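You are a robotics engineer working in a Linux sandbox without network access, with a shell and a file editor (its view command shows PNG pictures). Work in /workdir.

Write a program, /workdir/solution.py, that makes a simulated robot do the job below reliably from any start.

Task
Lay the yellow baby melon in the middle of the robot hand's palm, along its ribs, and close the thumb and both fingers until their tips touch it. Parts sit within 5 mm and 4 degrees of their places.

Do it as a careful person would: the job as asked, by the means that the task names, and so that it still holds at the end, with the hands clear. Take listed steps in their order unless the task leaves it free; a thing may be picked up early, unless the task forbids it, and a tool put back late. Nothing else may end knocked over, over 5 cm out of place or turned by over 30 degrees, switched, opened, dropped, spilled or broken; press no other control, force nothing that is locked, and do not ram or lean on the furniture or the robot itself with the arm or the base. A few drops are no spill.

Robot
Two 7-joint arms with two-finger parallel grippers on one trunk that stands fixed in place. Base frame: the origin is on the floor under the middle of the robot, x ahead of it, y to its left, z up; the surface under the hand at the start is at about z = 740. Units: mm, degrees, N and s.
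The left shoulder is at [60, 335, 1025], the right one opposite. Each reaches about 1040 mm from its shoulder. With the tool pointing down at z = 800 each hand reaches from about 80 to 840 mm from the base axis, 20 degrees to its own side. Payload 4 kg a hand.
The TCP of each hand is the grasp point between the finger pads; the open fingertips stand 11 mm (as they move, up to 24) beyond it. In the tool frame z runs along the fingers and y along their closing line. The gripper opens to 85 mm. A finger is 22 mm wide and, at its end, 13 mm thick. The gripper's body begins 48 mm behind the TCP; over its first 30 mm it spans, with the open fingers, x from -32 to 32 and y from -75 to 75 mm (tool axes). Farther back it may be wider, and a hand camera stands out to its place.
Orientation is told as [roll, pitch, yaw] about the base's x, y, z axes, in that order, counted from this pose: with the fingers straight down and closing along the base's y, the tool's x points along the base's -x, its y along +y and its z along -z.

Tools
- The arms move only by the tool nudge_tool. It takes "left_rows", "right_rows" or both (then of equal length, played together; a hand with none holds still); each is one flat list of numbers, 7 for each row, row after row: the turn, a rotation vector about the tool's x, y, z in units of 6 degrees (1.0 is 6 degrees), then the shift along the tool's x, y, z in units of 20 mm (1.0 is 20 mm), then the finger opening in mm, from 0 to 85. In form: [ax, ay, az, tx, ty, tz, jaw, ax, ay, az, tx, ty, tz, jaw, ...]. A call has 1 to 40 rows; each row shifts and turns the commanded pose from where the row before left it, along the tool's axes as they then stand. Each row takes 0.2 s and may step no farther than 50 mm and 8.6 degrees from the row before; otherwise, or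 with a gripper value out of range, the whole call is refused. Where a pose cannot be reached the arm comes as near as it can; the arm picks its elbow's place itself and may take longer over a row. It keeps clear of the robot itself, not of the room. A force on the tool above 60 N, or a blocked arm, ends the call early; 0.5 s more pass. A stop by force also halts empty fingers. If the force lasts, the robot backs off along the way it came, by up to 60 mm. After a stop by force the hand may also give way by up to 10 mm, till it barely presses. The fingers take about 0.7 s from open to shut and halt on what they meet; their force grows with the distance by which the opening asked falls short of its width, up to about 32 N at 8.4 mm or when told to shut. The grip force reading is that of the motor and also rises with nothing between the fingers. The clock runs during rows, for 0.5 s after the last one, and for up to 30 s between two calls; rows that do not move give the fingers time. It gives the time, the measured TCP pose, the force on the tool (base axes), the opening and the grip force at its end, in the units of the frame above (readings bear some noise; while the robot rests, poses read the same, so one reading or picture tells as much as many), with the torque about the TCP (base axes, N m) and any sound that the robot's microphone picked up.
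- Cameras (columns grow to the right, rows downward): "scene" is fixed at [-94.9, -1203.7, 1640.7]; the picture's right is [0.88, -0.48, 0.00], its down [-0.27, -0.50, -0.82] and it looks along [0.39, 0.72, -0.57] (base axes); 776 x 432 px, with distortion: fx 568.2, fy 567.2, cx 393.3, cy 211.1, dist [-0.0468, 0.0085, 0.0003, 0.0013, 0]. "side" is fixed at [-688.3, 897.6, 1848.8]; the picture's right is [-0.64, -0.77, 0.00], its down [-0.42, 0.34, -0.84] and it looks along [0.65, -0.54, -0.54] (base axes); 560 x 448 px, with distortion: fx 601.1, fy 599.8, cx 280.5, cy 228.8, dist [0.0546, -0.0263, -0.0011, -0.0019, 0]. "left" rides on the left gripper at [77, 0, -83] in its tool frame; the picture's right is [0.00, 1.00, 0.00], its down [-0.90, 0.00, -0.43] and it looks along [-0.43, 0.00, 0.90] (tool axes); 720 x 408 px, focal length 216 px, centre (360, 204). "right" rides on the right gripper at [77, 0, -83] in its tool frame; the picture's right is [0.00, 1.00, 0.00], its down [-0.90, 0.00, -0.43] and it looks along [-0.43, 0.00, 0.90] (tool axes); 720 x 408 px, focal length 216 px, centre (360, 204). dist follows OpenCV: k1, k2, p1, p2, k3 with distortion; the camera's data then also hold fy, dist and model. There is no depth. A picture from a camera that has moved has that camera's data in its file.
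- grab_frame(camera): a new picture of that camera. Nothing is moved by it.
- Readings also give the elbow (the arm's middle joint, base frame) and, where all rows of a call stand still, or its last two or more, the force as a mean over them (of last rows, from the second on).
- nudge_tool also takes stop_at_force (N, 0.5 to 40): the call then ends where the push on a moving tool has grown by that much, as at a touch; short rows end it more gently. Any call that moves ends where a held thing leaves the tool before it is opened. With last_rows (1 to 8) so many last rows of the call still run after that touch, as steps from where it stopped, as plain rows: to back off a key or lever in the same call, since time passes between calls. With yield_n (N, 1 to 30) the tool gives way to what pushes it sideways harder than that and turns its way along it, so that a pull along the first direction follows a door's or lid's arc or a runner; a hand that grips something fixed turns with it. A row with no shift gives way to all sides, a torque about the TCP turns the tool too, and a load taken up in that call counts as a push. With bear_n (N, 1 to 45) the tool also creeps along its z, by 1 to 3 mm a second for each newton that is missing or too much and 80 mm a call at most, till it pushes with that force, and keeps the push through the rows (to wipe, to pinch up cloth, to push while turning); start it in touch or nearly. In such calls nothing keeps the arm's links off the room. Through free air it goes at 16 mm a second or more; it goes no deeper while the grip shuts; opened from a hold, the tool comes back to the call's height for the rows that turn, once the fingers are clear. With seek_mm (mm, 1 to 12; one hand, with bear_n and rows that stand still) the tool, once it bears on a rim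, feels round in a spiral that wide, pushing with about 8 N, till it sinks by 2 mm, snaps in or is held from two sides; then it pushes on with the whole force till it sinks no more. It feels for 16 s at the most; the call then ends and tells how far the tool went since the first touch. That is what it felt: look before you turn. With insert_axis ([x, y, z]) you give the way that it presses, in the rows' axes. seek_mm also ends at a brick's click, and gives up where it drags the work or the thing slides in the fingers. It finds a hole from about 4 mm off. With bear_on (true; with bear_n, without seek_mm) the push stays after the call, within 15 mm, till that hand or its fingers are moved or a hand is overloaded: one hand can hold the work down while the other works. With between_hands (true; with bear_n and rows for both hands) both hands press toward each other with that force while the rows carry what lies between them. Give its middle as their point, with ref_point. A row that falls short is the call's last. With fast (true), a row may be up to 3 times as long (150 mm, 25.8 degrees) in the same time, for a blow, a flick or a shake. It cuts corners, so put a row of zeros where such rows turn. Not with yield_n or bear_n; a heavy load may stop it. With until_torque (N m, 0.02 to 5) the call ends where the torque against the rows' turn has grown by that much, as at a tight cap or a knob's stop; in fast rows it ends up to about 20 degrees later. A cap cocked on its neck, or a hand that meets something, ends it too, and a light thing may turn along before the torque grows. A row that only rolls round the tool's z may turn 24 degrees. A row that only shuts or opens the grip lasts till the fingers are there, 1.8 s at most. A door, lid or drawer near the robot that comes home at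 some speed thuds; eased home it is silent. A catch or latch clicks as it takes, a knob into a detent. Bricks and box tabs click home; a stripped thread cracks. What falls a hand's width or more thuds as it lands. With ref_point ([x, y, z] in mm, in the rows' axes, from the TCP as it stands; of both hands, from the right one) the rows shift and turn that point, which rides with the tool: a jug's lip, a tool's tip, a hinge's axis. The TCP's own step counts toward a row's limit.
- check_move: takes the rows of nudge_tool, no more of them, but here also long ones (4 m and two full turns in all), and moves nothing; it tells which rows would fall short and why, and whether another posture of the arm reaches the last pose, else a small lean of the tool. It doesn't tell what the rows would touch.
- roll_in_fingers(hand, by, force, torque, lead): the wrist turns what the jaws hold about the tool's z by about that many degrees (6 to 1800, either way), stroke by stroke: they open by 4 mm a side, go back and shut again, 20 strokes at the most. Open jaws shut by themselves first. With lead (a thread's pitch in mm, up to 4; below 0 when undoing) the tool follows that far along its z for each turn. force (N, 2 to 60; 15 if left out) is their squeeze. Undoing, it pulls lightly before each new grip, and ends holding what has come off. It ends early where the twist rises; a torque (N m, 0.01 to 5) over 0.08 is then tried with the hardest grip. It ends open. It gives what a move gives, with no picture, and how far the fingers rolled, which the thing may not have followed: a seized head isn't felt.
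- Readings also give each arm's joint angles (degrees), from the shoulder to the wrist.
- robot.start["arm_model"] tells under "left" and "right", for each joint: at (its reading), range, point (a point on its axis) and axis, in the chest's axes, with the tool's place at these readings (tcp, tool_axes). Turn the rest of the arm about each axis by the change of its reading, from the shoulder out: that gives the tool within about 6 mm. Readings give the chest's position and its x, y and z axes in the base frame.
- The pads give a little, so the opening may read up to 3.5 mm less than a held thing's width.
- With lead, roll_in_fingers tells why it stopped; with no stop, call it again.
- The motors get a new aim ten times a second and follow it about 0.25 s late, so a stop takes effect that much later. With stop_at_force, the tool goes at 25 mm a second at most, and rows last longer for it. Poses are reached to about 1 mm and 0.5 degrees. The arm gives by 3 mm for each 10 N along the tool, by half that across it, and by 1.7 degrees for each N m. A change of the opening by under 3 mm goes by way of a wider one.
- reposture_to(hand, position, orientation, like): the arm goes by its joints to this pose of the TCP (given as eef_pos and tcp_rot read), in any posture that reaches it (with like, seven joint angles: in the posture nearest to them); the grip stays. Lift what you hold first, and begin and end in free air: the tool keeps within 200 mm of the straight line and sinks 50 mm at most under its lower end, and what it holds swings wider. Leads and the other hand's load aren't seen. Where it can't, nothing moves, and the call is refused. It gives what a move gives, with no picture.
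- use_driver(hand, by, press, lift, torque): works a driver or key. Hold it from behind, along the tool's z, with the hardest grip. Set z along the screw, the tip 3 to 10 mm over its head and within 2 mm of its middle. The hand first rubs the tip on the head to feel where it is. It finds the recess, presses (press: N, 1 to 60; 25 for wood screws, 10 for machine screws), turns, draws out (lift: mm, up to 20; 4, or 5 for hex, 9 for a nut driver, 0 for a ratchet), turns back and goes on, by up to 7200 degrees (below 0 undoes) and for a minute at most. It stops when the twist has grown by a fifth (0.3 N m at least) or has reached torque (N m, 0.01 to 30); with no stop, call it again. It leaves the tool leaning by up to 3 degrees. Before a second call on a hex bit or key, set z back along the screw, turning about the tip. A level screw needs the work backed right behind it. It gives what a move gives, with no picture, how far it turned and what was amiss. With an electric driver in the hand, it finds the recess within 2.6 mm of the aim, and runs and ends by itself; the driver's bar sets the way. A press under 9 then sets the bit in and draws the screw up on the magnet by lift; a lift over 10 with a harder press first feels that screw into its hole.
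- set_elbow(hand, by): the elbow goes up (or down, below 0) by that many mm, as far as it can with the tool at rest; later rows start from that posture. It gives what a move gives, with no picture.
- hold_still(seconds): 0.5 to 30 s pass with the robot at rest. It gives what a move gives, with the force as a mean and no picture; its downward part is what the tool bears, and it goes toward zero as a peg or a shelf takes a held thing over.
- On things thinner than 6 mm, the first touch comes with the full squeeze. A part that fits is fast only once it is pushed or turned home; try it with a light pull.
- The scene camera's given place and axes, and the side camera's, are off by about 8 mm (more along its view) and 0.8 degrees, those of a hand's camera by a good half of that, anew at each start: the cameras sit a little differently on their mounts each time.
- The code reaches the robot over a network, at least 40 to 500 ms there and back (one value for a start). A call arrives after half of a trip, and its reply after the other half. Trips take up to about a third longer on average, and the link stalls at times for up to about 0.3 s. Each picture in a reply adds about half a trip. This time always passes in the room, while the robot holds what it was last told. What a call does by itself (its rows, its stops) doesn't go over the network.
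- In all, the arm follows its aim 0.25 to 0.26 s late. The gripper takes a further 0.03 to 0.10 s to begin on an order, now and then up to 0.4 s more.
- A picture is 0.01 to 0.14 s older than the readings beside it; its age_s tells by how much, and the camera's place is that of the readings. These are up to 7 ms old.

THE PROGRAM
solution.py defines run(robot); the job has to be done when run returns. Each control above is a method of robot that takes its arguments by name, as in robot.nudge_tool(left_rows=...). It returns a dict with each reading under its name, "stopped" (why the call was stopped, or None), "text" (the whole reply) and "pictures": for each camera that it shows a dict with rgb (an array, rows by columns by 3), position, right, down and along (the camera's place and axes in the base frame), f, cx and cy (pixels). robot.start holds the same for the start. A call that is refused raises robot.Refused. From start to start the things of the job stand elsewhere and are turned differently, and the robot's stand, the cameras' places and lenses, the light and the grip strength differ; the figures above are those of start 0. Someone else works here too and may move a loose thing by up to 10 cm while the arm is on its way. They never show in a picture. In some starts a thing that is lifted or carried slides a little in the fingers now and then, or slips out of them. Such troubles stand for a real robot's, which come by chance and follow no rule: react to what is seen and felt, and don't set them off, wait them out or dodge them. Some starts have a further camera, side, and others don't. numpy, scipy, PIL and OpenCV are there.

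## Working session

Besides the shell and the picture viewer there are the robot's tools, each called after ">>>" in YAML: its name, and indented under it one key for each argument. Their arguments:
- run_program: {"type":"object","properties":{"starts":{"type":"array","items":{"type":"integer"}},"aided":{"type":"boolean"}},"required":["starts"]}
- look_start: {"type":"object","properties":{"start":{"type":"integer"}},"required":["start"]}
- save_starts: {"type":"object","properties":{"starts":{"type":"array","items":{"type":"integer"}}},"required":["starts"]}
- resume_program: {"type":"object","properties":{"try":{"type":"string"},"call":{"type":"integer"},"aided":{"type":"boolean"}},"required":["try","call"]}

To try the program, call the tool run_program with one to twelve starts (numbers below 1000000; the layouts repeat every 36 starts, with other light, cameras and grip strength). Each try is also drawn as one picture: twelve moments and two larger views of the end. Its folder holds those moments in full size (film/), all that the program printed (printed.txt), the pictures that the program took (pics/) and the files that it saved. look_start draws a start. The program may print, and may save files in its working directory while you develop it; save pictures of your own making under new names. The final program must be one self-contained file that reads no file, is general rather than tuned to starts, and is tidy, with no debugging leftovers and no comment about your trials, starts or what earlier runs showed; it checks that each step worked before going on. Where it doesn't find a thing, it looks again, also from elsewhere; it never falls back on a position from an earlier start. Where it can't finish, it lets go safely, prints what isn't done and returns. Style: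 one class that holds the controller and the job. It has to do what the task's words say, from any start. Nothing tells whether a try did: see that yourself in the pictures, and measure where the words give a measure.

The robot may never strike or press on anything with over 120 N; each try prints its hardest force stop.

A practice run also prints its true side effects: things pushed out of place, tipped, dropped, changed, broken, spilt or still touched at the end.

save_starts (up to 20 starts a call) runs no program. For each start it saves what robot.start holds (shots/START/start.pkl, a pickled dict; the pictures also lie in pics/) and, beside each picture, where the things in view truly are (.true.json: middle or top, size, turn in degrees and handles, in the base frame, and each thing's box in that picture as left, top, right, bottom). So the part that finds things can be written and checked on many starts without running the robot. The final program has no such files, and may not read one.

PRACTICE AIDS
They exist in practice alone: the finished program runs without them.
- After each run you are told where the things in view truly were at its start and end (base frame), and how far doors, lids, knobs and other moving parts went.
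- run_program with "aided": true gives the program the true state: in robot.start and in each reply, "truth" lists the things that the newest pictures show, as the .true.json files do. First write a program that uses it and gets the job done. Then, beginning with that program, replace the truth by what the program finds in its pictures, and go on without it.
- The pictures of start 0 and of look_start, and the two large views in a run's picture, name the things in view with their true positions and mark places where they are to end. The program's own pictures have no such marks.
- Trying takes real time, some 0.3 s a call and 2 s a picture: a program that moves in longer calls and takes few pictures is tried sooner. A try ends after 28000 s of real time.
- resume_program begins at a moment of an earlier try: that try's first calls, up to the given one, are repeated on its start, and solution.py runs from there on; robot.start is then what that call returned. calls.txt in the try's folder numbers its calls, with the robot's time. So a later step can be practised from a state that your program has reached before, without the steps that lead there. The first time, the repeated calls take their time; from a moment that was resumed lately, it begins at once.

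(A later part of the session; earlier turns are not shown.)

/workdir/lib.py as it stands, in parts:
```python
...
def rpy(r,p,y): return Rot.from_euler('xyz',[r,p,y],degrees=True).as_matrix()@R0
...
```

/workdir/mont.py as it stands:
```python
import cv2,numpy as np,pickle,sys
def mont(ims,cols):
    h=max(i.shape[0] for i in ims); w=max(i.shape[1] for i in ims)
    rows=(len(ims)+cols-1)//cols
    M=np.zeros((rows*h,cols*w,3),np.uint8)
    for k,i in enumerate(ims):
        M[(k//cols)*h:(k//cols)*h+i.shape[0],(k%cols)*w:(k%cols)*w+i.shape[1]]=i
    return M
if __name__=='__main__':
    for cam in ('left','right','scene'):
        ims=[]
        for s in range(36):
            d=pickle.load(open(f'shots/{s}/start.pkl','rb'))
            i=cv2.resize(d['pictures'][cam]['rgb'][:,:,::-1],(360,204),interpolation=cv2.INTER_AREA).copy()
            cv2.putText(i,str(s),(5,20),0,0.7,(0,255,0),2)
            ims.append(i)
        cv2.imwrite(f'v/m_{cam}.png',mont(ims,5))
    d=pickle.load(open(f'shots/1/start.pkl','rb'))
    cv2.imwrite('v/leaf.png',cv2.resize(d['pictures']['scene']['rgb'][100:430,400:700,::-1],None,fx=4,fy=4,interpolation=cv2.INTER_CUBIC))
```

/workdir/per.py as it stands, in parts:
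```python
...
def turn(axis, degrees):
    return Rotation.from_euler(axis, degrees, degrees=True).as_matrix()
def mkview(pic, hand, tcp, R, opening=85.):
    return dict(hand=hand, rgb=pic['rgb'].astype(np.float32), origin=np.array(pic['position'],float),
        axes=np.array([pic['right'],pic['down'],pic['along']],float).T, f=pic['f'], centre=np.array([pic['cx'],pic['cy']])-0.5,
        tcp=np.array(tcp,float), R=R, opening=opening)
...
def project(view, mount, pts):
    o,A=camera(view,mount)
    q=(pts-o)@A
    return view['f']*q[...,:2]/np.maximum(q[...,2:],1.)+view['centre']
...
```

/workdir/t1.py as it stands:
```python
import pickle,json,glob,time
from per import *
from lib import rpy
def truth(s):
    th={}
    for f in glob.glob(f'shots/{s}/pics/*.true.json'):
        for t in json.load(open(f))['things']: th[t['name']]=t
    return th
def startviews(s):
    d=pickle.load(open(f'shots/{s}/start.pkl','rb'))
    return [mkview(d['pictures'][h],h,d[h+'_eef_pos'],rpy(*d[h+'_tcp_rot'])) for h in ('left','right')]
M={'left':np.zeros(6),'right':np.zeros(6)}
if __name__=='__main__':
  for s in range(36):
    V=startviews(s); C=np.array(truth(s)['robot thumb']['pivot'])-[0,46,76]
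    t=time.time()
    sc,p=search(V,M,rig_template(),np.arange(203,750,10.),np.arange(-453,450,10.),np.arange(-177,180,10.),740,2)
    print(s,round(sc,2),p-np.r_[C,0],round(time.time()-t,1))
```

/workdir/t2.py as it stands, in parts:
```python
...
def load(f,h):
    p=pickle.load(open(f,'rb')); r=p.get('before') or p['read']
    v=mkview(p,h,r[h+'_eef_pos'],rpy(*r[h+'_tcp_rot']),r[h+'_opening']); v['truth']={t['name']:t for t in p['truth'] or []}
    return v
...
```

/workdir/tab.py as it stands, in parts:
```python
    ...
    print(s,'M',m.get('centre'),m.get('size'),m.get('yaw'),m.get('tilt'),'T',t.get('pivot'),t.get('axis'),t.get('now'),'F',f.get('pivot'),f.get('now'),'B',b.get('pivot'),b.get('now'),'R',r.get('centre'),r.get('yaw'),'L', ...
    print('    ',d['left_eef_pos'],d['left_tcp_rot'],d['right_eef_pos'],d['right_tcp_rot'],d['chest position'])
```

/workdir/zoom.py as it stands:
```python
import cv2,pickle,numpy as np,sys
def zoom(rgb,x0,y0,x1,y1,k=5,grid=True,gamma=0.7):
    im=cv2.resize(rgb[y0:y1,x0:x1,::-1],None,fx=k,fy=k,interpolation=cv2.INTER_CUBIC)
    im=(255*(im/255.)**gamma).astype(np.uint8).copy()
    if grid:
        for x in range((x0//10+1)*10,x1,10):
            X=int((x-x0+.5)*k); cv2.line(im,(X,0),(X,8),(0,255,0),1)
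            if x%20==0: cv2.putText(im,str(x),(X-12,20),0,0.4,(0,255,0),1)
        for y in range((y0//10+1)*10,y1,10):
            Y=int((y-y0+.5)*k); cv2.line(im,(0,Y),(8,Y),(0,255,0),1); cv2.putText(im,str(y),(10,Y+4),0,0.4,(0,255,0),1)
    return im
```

View /workdir/v/a.png

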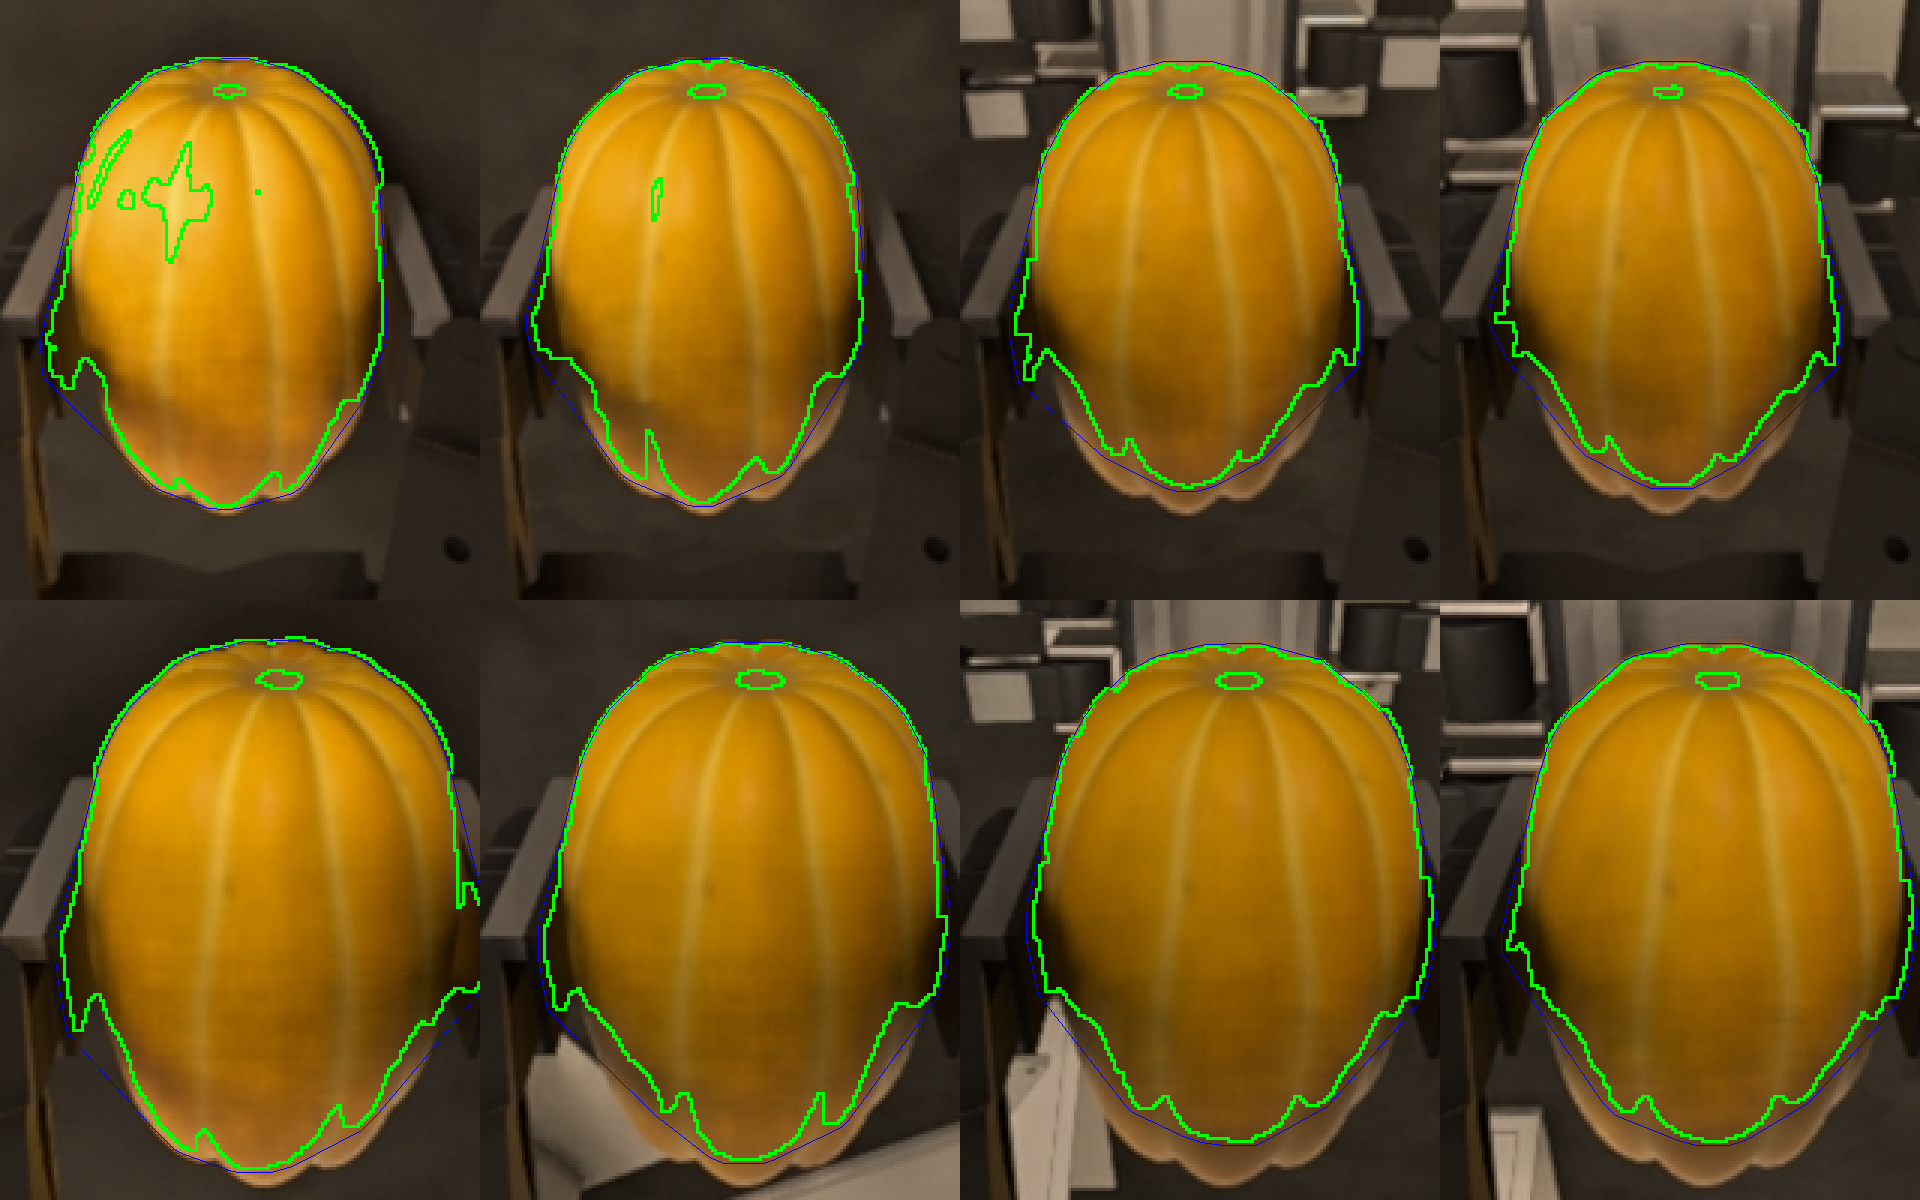

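```bash
cd /workdir; sed -n '/^def run/,$p' runs/008_start0/solution.py; cut -c1-200 runs/008_start0/printed.txt | grep -v '^\(left\|right\) t' | head -60; cut -c1-190 runs/008_start0/printed.txt | head -40
```

```text
def run(robot):
    b=Base(robot); b.jaw['left']=0
    C=np.array([370,-120,740.])
    def rep(q):
        T=b.truth(); print('   ',q,[T[k]['now'] for k in ('robot thumb','robot front finger','robot back finger') if k in T],T['baby melon']['centre'],T['baby melon']['yaw'],T['baby melon']['tilt'])
    for h,side,x in (('left',1,0),('right',-1,-17.5),('right',-1,17.5)):
        p,R=push_pose(C,side,x,0,12)
        r=b.go(h,[(C+[x,side*190,190],R),(p,R)],step=20,jaw=0); b.snap(h); print(r[h+'_elbow'],r[h+'_joint angles'])
        b.go(h,[push_pose(C,side,x,q) for q in range(0,79,3)],step=10,turn=8,still=3); rep(78)
        for q in np.arange(80,100,1.5):
            r=b.go(h,[push_pose(C,side,x,q)],step=2,turn=2,still=5); rep(q)
            if np.linalg.norm(r[h+'_contact_force'])>14: break
        b.snap(h)
        b.go(h,[push_pose(C,side,x,q,15)],step=3,still=4); rep(q)
        b.go(h,[(C+[0,side*200,230],rpy(0,0,0))],still=3); b.snap(h)
    b.go('left',[(C+[0,300,300],rpy(0,0,0))])
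    b.go(h,[(C+[30,0,230],rpy(0,25,0))],jaw=85); b.snap(h)
    b.go(h,[(C+[-60,0,170],rpy(0,-30,0))],jaw=85); b.snap(h)
[358.8, 460.2, 1294.8] [-22.1, 50.9, -59.5, 127.6, 43.1, 6.5, 119.0]
    78 [74.8, -0.0, -0.0] [371.0, -120.0, 851.0] 0.0 1
    80.0 [76.7, -0.0, -0.0] [371.0, -120.0, 851.0] 0.0 1
    81.5 [77.7, -0.0, -0.0] [371.0, -120.0, 851.0] 0.0 1
    83.0 [79.7, -0.0, -0.0] [371.0, -120.0, 851.0] 0.0 1
    84.5 [80.6, -0.0, -0.0] [371.0, -120.0, 851.0] 0.0 1
    86.0 [80.8, -0.0, -0.0] [371.0, -120.0, 851.0] 0.0 1
    87.5 [81.0, -0.0, -0.0] [371.0, -120.0, 851.0] 0.0 1
    89.0 [81.4, -0.0, -0.0] [371.0, -121.0, 851.0] 0.0 1
    90.5 [81.8, -0.0, -0.0] [370.0, -122.0, 851.0] 0.0 1
    92.0 [82.0, -0.0, -0.0] [370.0, -122.0, 851.0] 0.0 1
    92.0 [81.8, -0.0, -0.0] [370.0, -122.0, 851.0] 0.0 2
[169.6, -692.6, 1205.8] [-71.6, 65.8, -77.5, 127.9, 37.7, 39.9, 154.1]
    78 [81.8, 72.2, -0.0] [370.0, -122.0, 851.0] 0.0 2
    80.0 [81.8, 74.1, -0.0] [370.0, -122.0, 851.0] 0.0 2
    81.5 [81.8, 75.6, -0.0] [370.0, -122.0, 851.0] 0.0 2
    83.0 [81.8, 77.5, -0.0] [370.0, -122.0, 851.0] 0.0 2
    84.5 [81.8, 79.1, -0.0] [370.0, -122.0, 851.0] 0.0 2
    86.0 [81.7, 80.0, -0.0] [371.0, -122.0, 851.0] 0.0 2
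    87.5 [81.6, 80.2, -0.0] [371.0, -121.0, 851.0] 0.0 1
    89.0 [81.3, 80.7, -0.0] [371.0, -121.0, 851.0] -1.0 1
    90.5 [80.9, 81.3, -0.0] [371.0, -120.0, 851.0] -1.0 1
    92.0 [80.2, 82.1, -0.0] [372.0, -119.0, 851.0] -2.0 2
    93.5 [79.9, 82.6, -0.0] [372.0, -119.0, 851.0] -2.0 3
    95.0 [79.7, 82.8, -0.0] [372.0, -118.0, 851.0] -2.0 3
    95.0 [79.7, 82.6, -0.0] [372.0, -119.0, 851.0] -3.0 3
[194.9, -693.6, 1193.5] [-68.0, 67.2, -77.3, 122.0, 37.5, 42.6, 154.8]
    78 [79.7, 82.6, 72.1] [372.0, -119.0, 851.0] -3.0 3
    80.0 [79.7, 82.6, 73.8] [372.0, -119.0, 851.0] -3.0 3
    81.5 [79.7, 82.6, 75.3] [372.0, -119.0, 851.0] -3.0 3
    83.0 [79.7, 82.6, 76.9] [372.0, -119.0, 851.0] -3.0 3
    84.5 [79.7, 82.6, 78.4] [372.0, -119.0, 851.0] -3.0 3
    86.0 [79.7, 82.6, 79.7] [372.0, -119.0, 851.0] -3.0 3
    87.5 [79.7, 82.6, 80.5] [372.0, -119.0, 851.0] -2.0 3
    89.0 [79.7, 82.6, 80.7] [372.0, -119.0, 851.0] -2.0 2
    90.5 [79.6, 82.5, 80.9] [372.0, -118.0, 851.0] -2.0 2
    92.0 [79.6, 82.5, 81.1] [372.0, -118.0, 851.0] -1.0 2
    93.5 [79.6, 82.3, 81.4] [372.0, -118.0, 851.0] -1.0 1
    93.5 [79.6, 82.2, 81.3] [372.0, -118.0, 851.0] 0.0 1
left t 34.1 err [ 0.   0.8 -0.7] [-0.1  0.  -0.2] p [370.   31.  842.8] F [1.1, 0.3, -0.5] T [-0.02, 0.0, -0.02] open 0.0 25.8 stop None []
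[358.8, 460.2, 1294.8] [-22.1, 50.9, -59.5, 127.6, 43.1, 6.5, 119.0]
left t 41.5 err [ 0.1 -0.2 -1.4] [-0.  -0.  -0.3] p [370.1 -69.9 910.4] F [0.5, -0.6, 0.1] T [0.03, -0.03, 0.01] open 0.0 25.7 stop None []
    78 [74.8, -0.0, -0.0] [371.0, -120.0, 851.0] 0.0 1
left t 43.6 err [ 0.2 -0.3 -1.5] [-0.  -0.1 -0.3] p [370.2 -72.5 909.9] F [1.0, -0.7, 1.6] T [0.01, 0.01, 0.0] open 0.0 26.1 stop None []
    80.0 [76.7, -0.0, -0.0] [371.0, -120.0, 851.0] 0.0 1
left t 45.5 err [ 0.7  0.3 -1.2] [-0.  -0.  -0.3] p [370.7 -73.8 909.9] F [-0.5, 0.3, -0.3] T [0.0, -0.01, 0.04] open 0.0 26.3 stop None []
    81.5 [77.7, -0.0, -0.0] [371.0, -120.0, 851.0] 0.0 1
left t 47.5 err [ 0.6 -0.1 -1.1] [-0.  -0.  -0.3] p [370.6 -76.  909.6] F [-0.6, 0.4, 0.1] T [0.0, -0.01, 0.01] open 0.0 25.2 stop None []
    83.0 [79.7, -0.0, -0.0] [371.0, -120.0, 851.0] 0.0 1
left t 49.5 err [ 0.6  0.2 -1. ] [-0.  -0.1 -0.3] p [370.6 -77.6 909.3] F [-0.2, 0.0, 1.4] T [0.0, -0.03, 0.0] open 0.0 26.5 stop None []
    84.5 [80.6, -0.0, -0.0] [371.0, -120.0, 851.0] 0.0 1
left t 51.4 err [ 0.6  1.1 -0.9] [ 0.2 -0.  -0.3] p [370.6 -78.5 909. ] F [-0.6, 3.2, 3.0] T [0.03, -0.03, 0.01] open 0.0 25.9 stop None []
    86.0 [80.8, -0.0, -0.0] [371.0, -120.0, 851.0] 0.0 1
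left t 53.3 err [ 0.6  2.6 -0.4] [ 0.3 -0.  -0.3] p [370.6 -78.8 908.9] F [0.8, 3.8, 4.4] T [0.07, -0.02, 0.01] open 0.0 25.7 stop None []
    87.5 [81.0, -0.0, -0.0] [371.0, -120.0, 851.0] 0.0 1
left t 55.3 err [ 0.6  3.6 -0.4] [ 0.5 -0.  -0.3] p [370.6 -79.6 908.4] F [-0.8, 7.0, 4.3] T [0.06, -0.01, -0.01] open 0.0 25.8 stop None []
    89.0 [81.4, -0.0, -0.0] [371.0, -121.0, 851.0] 0.0 1
left t 57.3 err [0.7 4.7 0.2] [ 0.7 -0.  -0.3] p [370.7 -80.3 908.4] F [-2.2, 10.5, 6.8] T [0.17, 0.01, -0.01] open 0.0 26.1 stop None []
    90.5 [81.8, -0.0, -0.0] [370.0, -122.0, 851.0] 0.0 1
left t 59.2 err [0.8 6.  0.7] [ 0.9  0.1 -0.3] p [370.8 -80.8 908.2] F [-2.9, 13.5, 8.2] T [0.18, 0.08, -0.05] open 0.0 25.3 stop None []
    92.0 [82.0, -0.0, -0.0] [370.0, -122.0, 851.0] 0.0 1
left t 62.4 err [-0.1 -0.  -0.9] [-0.  -0.1 -0.3] p [369.9 -79.8 919.9] F [0.6, 0.8, -0.5] T [0.02, 0.02, -0.01] open 0.0 25.6 stop None []
    92.0 [81.8, -0.0, -0.0] [370.0, -122.0, 851.0] 0.0 2
left t 64.8 err [ 0.9 -0.4  0.3] [-0.  -0.1 -0.3] p [370.9  79.6 970.3] F [-0.3, 1.0, 0.5] T [0.0, 0.01, 0.01] open 0.0 26.1 stop None []
right t 68.5 err [-0.8  0.4  0.7] [ 0.1  0.1 -0.1] p [ 351.7 -269.8  844.2] F [0.1, -0.4, -0.3] T [0.03, 0.0, -0.03] open 0.0 26.2 stop None []
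[169.6, -692.6, 1205.8] [-71.6, 65.8, -77.5, 127.9, 37.7, 39.9, 154.1]
right t 75.8 err [0.2 0.3 0.9] [-0.  -0.2 -0.1] p [ 352.7 -170.   912.7] F [0.3, -0.8, 2.3] T [0.04, -0.01, 0.02] open 0.0 25.8 stop None []
    78 [81.8, 72.2, -0.0] [370.0, -122.0, 851.0] 0.0 2
right t 78.0 err [ 0.  -0.   0.7] [-0.  -0.2 -0.1] p [ 352.5 -167.8  912.1] F [1.0, -1.0, 1.7] T [-0.02, 0.0, 0.0] open 0.0 25.9 stop None []
    80.0 [81.8, 74.1, -0.0] [370.0, -122.0, 851.0] 0.0 2
right t 79.9 err [-0.4  0.1  0.4] [-0.  -0.2 -0.1] p [ 352.1 -165.8  911.5] F [-1.0, 0.1, 3.0] T [0.0, -0.04, 0.03] open 0.0 26.2 stop None []
    81.5 [81.8, 75.6, -0.0] [370.0, -122.0, 851.0] 0.0 2
right t 81.9 err [-0.2  0.5  0.4] [-0.  -0.2 -0.1] p [ 352.3 -163.6  911.1] F [-0.2, -0.5, 2.0] T [0.01, 0.0, 0.02] open 0.0 25.8 stop None []
    83.0 [81.8, 77.5, -0.0] [370.0, -122.0, 851.0] 0.0 2
right t 83.8 err [0.4 0.3 0.1] [-0.1 -0.1 -0.1] p [ 352.9 -161.9  910.4] F [-1.7, -0.7, 1.4] T [0.03, 0.05, 0.01] open 0.0 25.9 stop None []
    84.5 [81.8, 79.1, -0.0] [370.0, -122.0, 851.0] 0.0 2
right t 85.8 err [ 0.5 -0.3  0.3] [-0.2 -0.2 -0.2] p [ 353.  -160.7  910.2] F [0.1, -2.9, 2.3] T [-0.09, -0.03, -0.02] open 0.0 25.8 stop None []
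    86.0 [81.7, 80.0, -0.0] [371.0, -122.0, 851.0] 0.0 2
right t 87.8 err [ 0.6 -1.6  0.7] [-0.3 -0.1 -0.2] p [ 353.1 -160.2  910. ] F [-0.6, -3.6, 3.1] T [-0.06, 0.01, 0.01] open 0.0 26.0 stop None []
```

```bash
cd /workdir; cat > t8.py <<'E'
from t2 import *
from t1 import truth
ims=[]
def gripper(w):
    y=w/2+7.5; z=-77.5+np.sqrt(57.5**2-(y-13.2)**2)
    parts=[((y-1,z+4),(y-1,z+39),5,6.5),((y,z),(y+18,z-6.5),6,8),((y,z),(13,-77.5),13,7),((y+18,z-6.5),(55+w/12,-63.5-w*.28),6,8)]
    S=[(sx*x,sy*a,b,r) for p,q,x,r in parts for a,b in np.linspace(p,q,6) for sx in(-1,1) for sy in(-1,1)]
    S+=[(0,0,z,46) for z in range(-92,-330,-30)]+[(77,0,-83,32),(55,0,-115,30)]
    return np.array(S)
for k,(yaw,w) in enumerate([(0,85),(90,85),(90,0)]):
    v=load(f'runs/009_start3/p{9+k:02d}.pkl','right'); b=pickle.load(open(f'runs/009_start3/p{9+k:02d}.pkl','rb'))['before']
    S=gripper(w); P=np.array(b['left_eef_pos'])+S[:,:3]@rpy(*b['left_tcp_rot']).T
    uv=project(v,np.zeros(6),P); d=(P-v['origin'])@v['axes'][:,2]
    im=cv2.resize(np.clip(v['rgb'][:,:,::-1]*1.6,0,255).astype(np.uint8),None,fx=2,fy=2)
    for p,r in zip(uv,S[:,3]*v['f']/d): cv2.circle(im,(int(p[0]*2),int(p[1]*2)),int(abs(r)*2),(0,255,0),1)
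    ims.append(im[:600,300:1200])
for s in (1,30,24):
    d=pickle.load(open(f'shots/{s}/start.pkl','rb')); L=truth(s)['leaflet']
    v=mkview(d['pictures']['scene'],'left',[0,0,0],np.eye(3))
    P=np.array([(-210,-96,0),(210,-96,0),(210,38,265),(-210,38,265),(-210,-96,0),(-210,96,0),(210,96,0),(210,-96,0)])@turn('z',L['yaw']).T+[*L['centre'][:2],740]
    im=v['rgb'][:,:,::-1].astype(np.uint8).copy(); cv2.polylines(im,[project(v,np.zeros(6),P).astype(np.int32)],False,(0,255,0),1); ims.append(im)
cv2.imwrite('v/a.png',mont([ims[i] for i in (0,3,1,4,2,5)],2))
E
python t8.py
```

```text
(no output)
```

View /workdir/v/a.png

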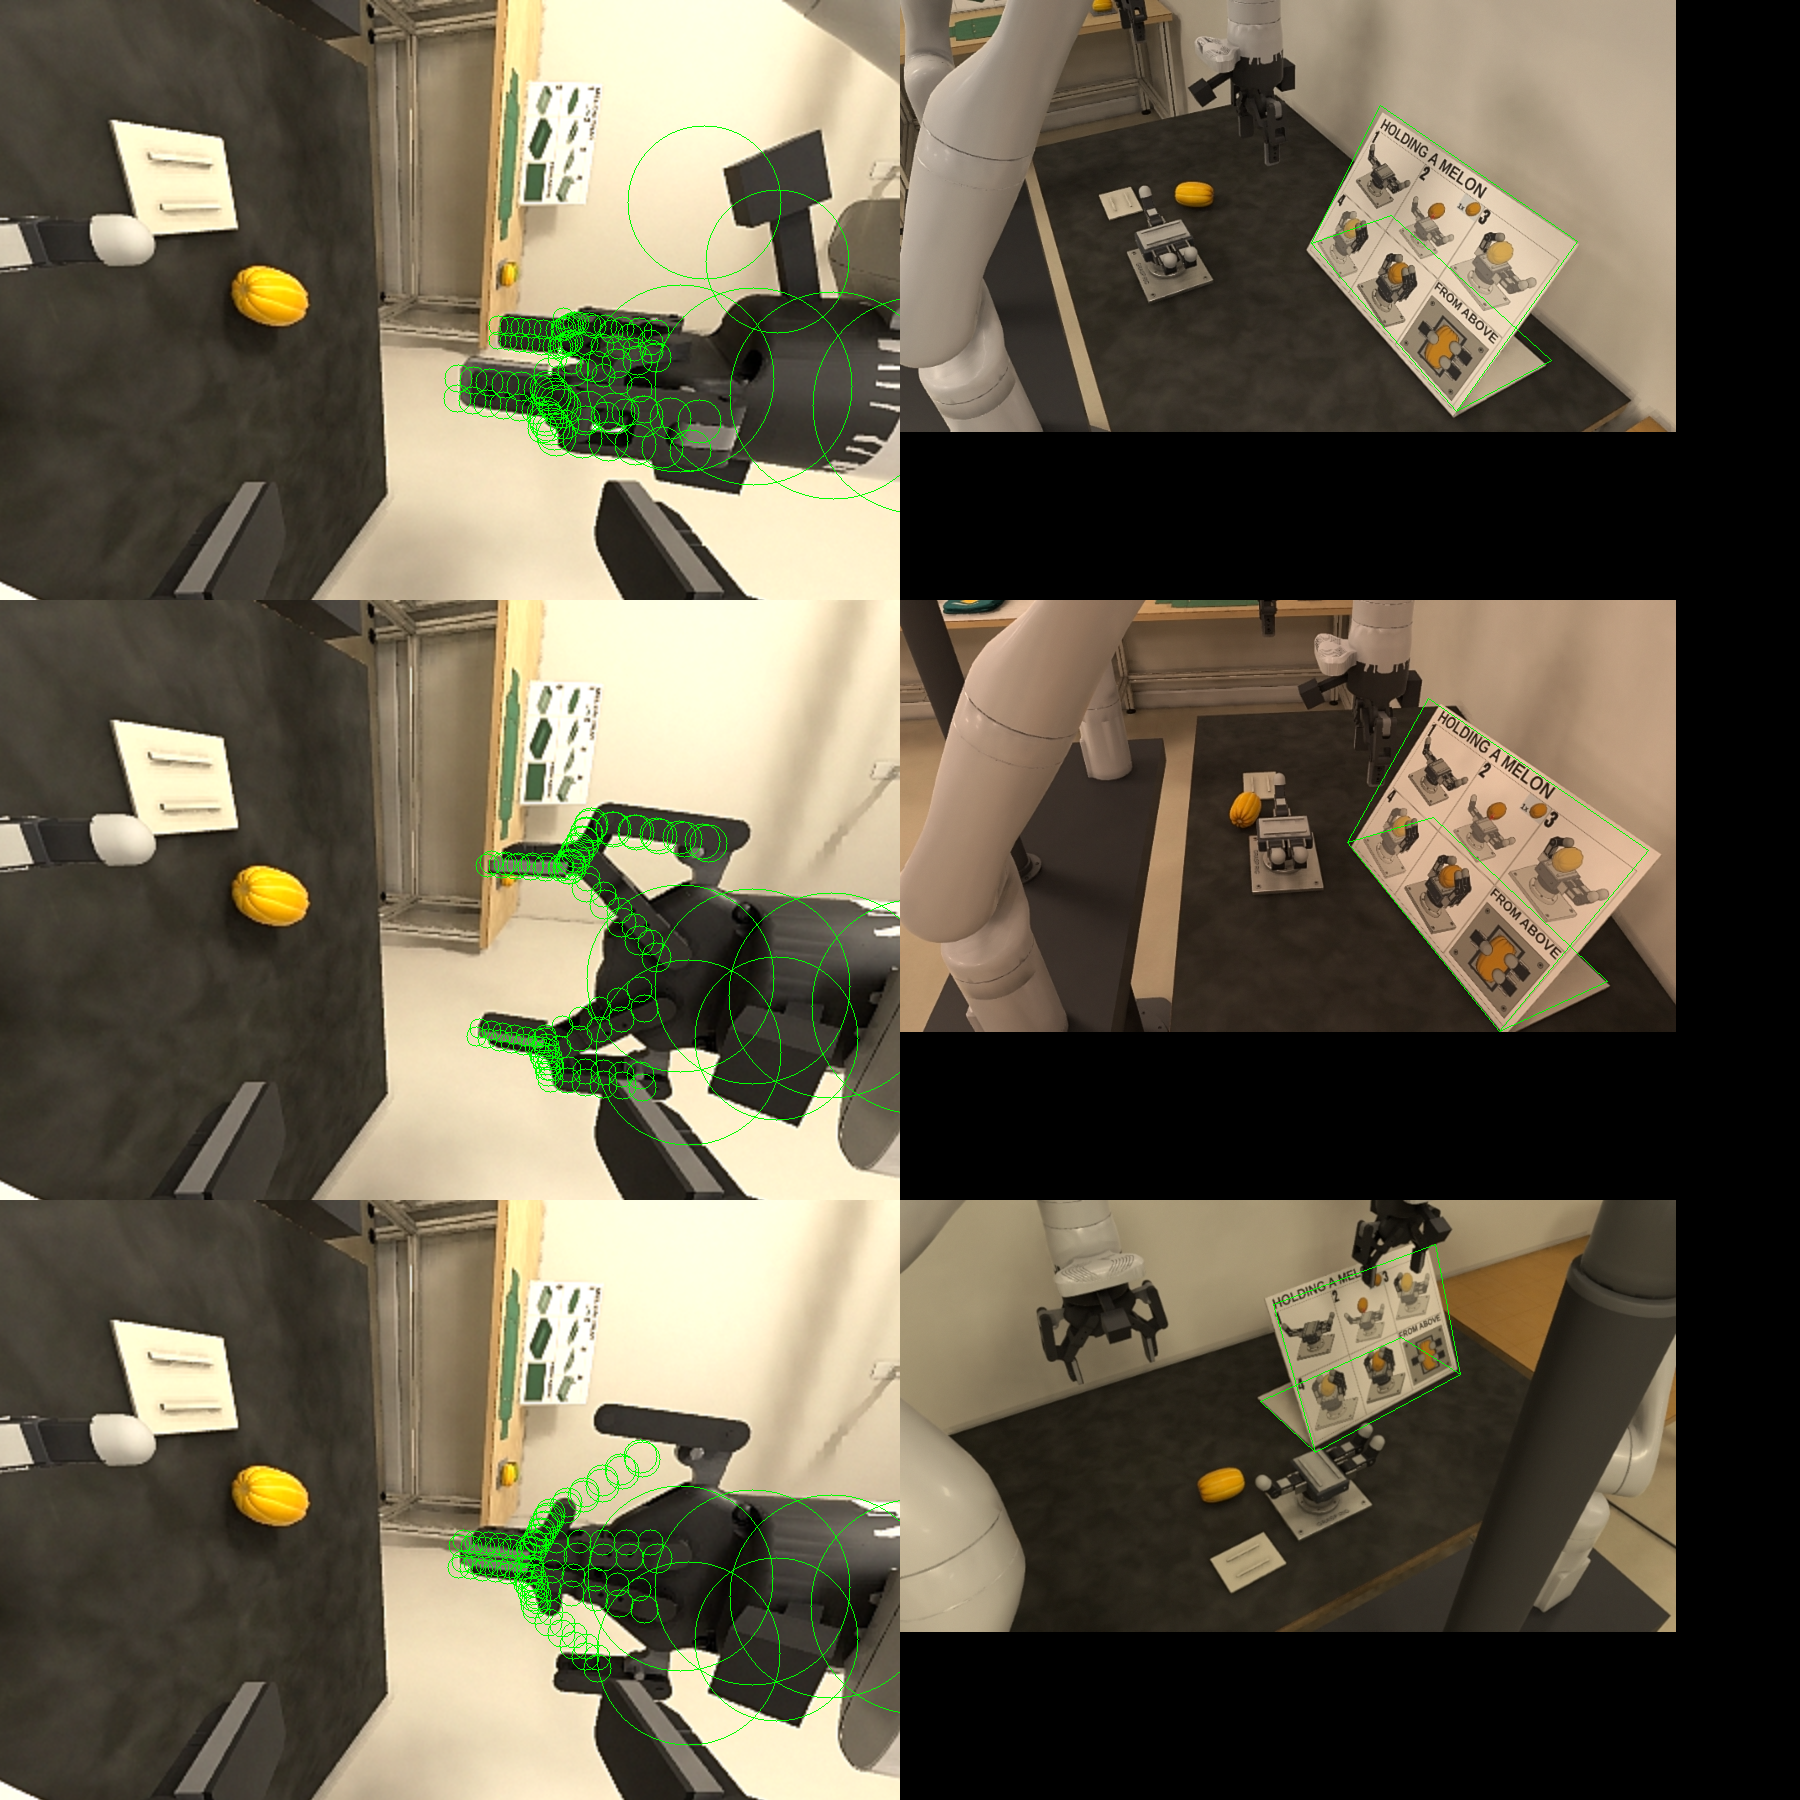

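```bash
cd /workdir; cat > main.py <<'E'
"""Lay the baby melon in the robot hand's palm, then close the thumb and both fingers on it.

Lengths are in mm and angles in degrees. A pose is (position, rotation matrix), a way is a list of
poses. The "rig" is the robot hand on its plate: its frame lies on the table under the middle of the
palm, with x along the ribs and y toward the thumb. A "digit" is its thumb or one of its fingers.
"""
from itertools import chain, product

import cv2
import numpy as np
from numpy.linalg import norm
from scipy.ndimage import map_coordinates
from scipy.optimize import least_squares
from scipy.spatial.transform import Rotation

HANDS = ("left", "right")
UP = np.array([0.0, 0.0, 1.0])
POINTING_DOWN = np.diag([-1.0, 1.0, -1.0])
TABLE = 740.0
WIDE, READY, SHUT = 85.0, 72.0, 0.0

MELON_HALF, MELON_RADIUS, MELON_POWER = 40.2, 26.5, 1.55
PAD, PLATE = (41.5, 27.0, 83.0), (60.0, 74.0, 9.0)
SEAT = np.array([0.0, 0.0, 111.0])
DIGITS = {"thumb": (0.0, 1), "front finger": (-17.5, -1), "back finger": (17.5, -1)}
TIP_RADIUS = 12.0
TRAVEL_ROOM = 20.0


class MelonJob:
    """Controller, perception and steps of the job."""

    def __init__(self, robot):
        self.robot = robot
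        self.state = robot.start
        self.jaw = dict.fromkeys(HANDS, WIDE)
        self.mounts = {}
        self.hand = None
        self.rig = None
        self.leaflet = None
        self.melon = None
        self.grip = None
        self.angles = dict.fromkeys(DIGITS, 0.0)
        self.undone = ["lay the melon in the palm"] + [f"close the {name}" for name in DIGITS]
        self.joints = robot.start["arm_model"]
        self.first_views = [self.view(name, picture) for name, picture in robot.start["pictures"].items()]

    # Geometry

    @staticmethod
    def turn(vector):
        return Rotation.from_rotvec(vector, degrees=True).as_matrix()

    @staticmethod
    def direction(azimuth, elevation=0.0):
        a, e = np.radians([azimuth, elevation])
        return np.array([np.cos(a) * np.cos(e), np.sin(a) * np.cos(e), np.sin(e)])

    def attitude(self, heading, up=UP):
        """Tool rotation with this heading whose wrist lies in the direction `up` from the TCP."""
        up = up / norm(up)
        axis = np.cross(UP, up)
        swing = axis / max(norm(axis), 1e-9) * np.degrees(np.arctan2(norm(axis), up[2]))
        return self.turn(swing) @ self.turn(heading * UP) @ POINTING_DOWN

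    def heading(self, rotation):
        twist = self.attitude(0, -rotation[:, 2]).T @ rotation
        return np.degrees(np.arctan2(twist[0, 1], twist[0, 0]))

    def to_world(self, place, points):
        return place[:3] + np.asarray(points) @ self.turn(place[3] * UP).T

    def to_local(self, place, points):
        return (points - place[:3]) @ self.turn(place[3] * UP)

    def digit(self, name, angle):
        """Pivot, knuckle and middle of the tip in the rig's frame."""
        x, side = DIGITS[name]
        pivot = np.array([x, side * 46.0, 76.0])
        knuckle = pivot + 41 * self.direction(side * 90, angle)
        return pivot, knuckle, knuckle + 38 * self.direction(side * 90, angle + 60)

    @staticmethod
    def box_distance(points, low, high):
        excess = np.maximum(np.array(low) - points, points - np.array(high))
        return norm(np.maximum(excess, 0), axis=-1) + np.minimum(excess.max(-1), 0)

    @staticmethod
    def rod_distance(points, a, b, radius):
        along = np.clip((points - a) @ (b - a) / ((b - a) @ (b - a)), 0, 1)
        return norm(points - a - along[..., None] * (b - a), axis=-1) - radius

    def rig_distance(self, points):
        """Distance to the rig of points in its frame."""
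        boxes = [((-60, -74, 0), PLATE), ((-38, -38, 0), (38, 38, 55)), ((-44, -31, 55), (44, 31, 83))]
        rods = []
        for name, angle in self.angles.items():
            pivot, knuckle, tip = self.digit(name, angle)
            boxes.append((pivot - [14, 14, 12], pivot + [14, 14, 11]))
            rods += [(pivot, knuckle, 13), (knuckle, tip, 13)]
        return np.min([self.box_distance(points, *box) for box in boxes]
                      + [self.rod_distance(points, *rod) for rod in rods], axis=0)

    def leaflet_distance(self, points):
        """Distance to the leaning leaflet, less a margin for its rough place."""
        if self.leaflet is None:
            return np.full(points.shape[:-1], np.inf)
        x, y, z = np.moveaxis(self.to_local(self.leaflet, points), -1, 0)
        return np.max([abs(x) - 210, z - 265, y - 97, 0.45 * z - 0.89 * (y + 96)], axis=0) - 15

    @staticmethod
    def gripper_balls(opening):
        """Balls (x, y, z, radius) in the tool frame that cover the gripper, its camera and the wrist."""
        y = opening / 2 + 7.5
        z = np.sqrt(57.5 ** 2 - (y - 13.2) ** 2) - 77.5
        links = [((y - 1, z + 4), (y - 1, z + 38), 5, 6.5), ((y, z), (y + 18, z - 6.5), 6, 8),
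                 ((y, z), (13, -77.5), 13, 7), ((69, -36), (69, -92), 6, 8)]
        balls = [(i * x, j * a, b, radius) for start, end, x, radius in links
                 for a, b in np.linspace(start, end, 6) for i in (-1, 1) for j in (-1, 1)]
        balls += [(0, 0, back, 46) for back in range(-92, -340, -30)]
        return np.array(balls + [(85, 0, -103, 32), (-45, 0, -88, 22), (55, 0, -175, 48)])

    def clearance(self, way, balls, around_melon=False):
        """Least room that the balls leave along the way to the table and what stands on it."""
        poses = way[:1] + self.steps(way[0], way[1:], 10, 4)
        points = np.array([position + balls[:, :3] @ rotation.T for position, rotation in poses])
        rooms = [points[..., 2] - TABLE, self.leaflet_distance(points)]
        if self.rig is not None:
            rooms.append(self.rig_distance(self.to_local(self.rig, points)))
        if around_melon and self.melon is not None:
            centre, axis = self.melon
            rooms.append(self.rod_distance(points, centre - 14 * axis, centre + 14 * axis, 28))
        return (np.min(rooms, axis=0) - balls[:, 3]).min()

    @staticmethod
    def melon_balls(centre, axis):
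        return np.array([[*(centre + along * axis), MELON_RADIUS] for along in (-14, 0, 14)])

    def tool_balls(self, hand):
        balls = self.gripper_balls(self.state[f"{hand}_opening"])
        if self.grip is not None and hand == self.hand:
            return np.vstack([balls, self.melon_balls(*self.grip["melon"])])
        return balls

    # Motion

    def pose(self, hand):
        angles = Rotation.from_euler("xyz", self.state[f"{hand}_tcp_rot"], degrees=True)
        return np.array(self.state[f"{hand}_eef_pos"], float), angles.as_matrix() @ POINTING_DOWN

    def shoulder(self, hand):
        return np.array(self.state["chest position"]) + self.joints[hand]["point"][1]

    def bearing(self, hand, point):
        x, y, _ = point - self.shoulder(hand)
        return np.degrees(np.arctan2(y, x))

    def wrist_twist(self, hand, pose):
        """The wrist's turn out of the middle of its range at this pose."""
        position, rotation = pose
        return (self.heading(rotation) - self.bearing(hand, position - 300 * rotation[:, 2])) % 360 - 180

    def steps(self, start, way, step, sweep):
        """The way, cut into shifts of at most `step` and turns of at most `sweep`."""
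        poses = []
        for (p, a), (q, b) in zip([start] + way, way):
            vector = Rotation.from_matrix(a.T @ b).as_rotvec(degrees=True)
            count = int(np.ceil(max(1, norm(q - p) / step, norm(vector) / sweep)))
            poses += [(p + (q - p) * k / count, a @ self.turn(vector * k / count)) for k in range(1, count + 1)]
        return poses

    def rows(self, hand, start, poses):
        return [[*(Rotation.from_matrix(a.T @ b).as_rotvec(degrees=True) / 6), *(a.T @ (q - p) / 20), self.jaw[hand]]
                for (p, a), (q, b) in zip([start] + poses, poses)]

    def play(self, hand, rows, **guards):
        """Run the rows; False if they were stopped."""
        for first in range(0, len(rows), 40):
            flat = [float(number) for row in rows[first:first + 40] for number in row]
            self.state = self.robot.nudge_tool(**{f"{hand}_rows": flat}, **guards)
            if self.state["stopped"]:
                return False
        return True

    def move(self, hand, way, step=30.0, start=None, still=0, **guards):
        """Follow the way; True if the tool arrived at its end."""
        start = start or self.pose(hand)
        rows = self.rows(hand, start, self.steps(start, way, step, 8))
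        if not self.play(hand, rows + [[0] * 6 + [self.jaw[hand]]] * still, **guards):
            return False
        position, rotation = self.pose(hand)
        error = np.degrees(Rotation.from_matrix(rotation.T @ way[-1][1]).magnitude())
        return norm(position - way[-1][0]) < 10 and error < 4

    def set_jaw(self, hand, opening):
        if opening != self.jaw[hand]:
            self.jaw[hand] = opening
            self.play(hand, [[0] * 6 + [opening]] * 4)

    def reachable(self, hand, way):
        start = self.pose(hand)
        rows = self.rows(hand, start, self.steps(start, way, 500, 60))
        reply = self.robot.check_move(**{f"{hand}_rows": [float(number) for row in rows for number in row]})
        return "would fall short" not in reply["text"]

    def route(self, hand, goal, height):
        """A way to the goal that crosses no lower than `height` and turns the wrist within its range."""
        start = self.pose(hand)
        ends = [np.r_[position[:2], max(position[2], TABLE + height)] for position, _ in (start, goal)]
        ups = [-start[1][:, 2], -goal[1][:, 2]]
        model = self.joints[hand]
        sense = -np.sign(np.dot(model["axis"][6], model["tool_axes"][2]))
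        first, last = self.heading(start[1]), self.heading(goal[1])
        swing = (self.wrist_twist(hand, goal) - sense * self.state[f"{hand}_joint angles"][6]
                 + self.bearing(hand, goal[0] + 300 * ups[1]) - self.bearing(hand, start[0] + 300 * ups[0]))
        last += 360 * round((first + swing - last) / 360)
        shares = np.linspace(0, 1, 2 + int(abs(last - first) / 45))
        return [(ends[0] + k * (ends[1] - ends[0]),
                 self.attitude(first + k * (last - first), ups[0] + k * (ups[1] - ups[0]))) for k in shares] + [goal]

    def travel(self, hand, ways):
        """Go to the beginning of the first way that is free and within reach, and return that way."""
        balls = self.tool_balls(hand)
        here = [self.pose(hand)]
        room = min(TRAVEL_ROOM, self.clearance(here, balls, True) - 1)
        for way in ways:
            if abs(self.wrist_twist(hand, way[0])) > 160:
                continue
            paths = (self.route(hand, way[0], height) for height in (0, 200, 240, 330))
            path = next((path for path in paths if self.clearance(here + path, balls, True) > room), None)
            if path and self.reachable(hand, path + way[1:]):
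                if self.move(hand, path, step=35 if self.grip is None else 20):
                    return way
                if self.state["stopped"]:
                    return None
                here = [self.pose(hand)]
        return None

    def from_above(self, pose, balls, least=0.0):
        """The lowest pose over this one, by at least `least`, that leaves room to travel."""
        for rise in np.arange(least, 300, 15):
            above = (pose[0] + rise * UP, pose[1])
            if self.clearance([above], balls, True) > TRAVEL_ROOM + 5:
                break
        return above

    def parking_pose(self, hand):
        shoulder = self.shoulder(hand)
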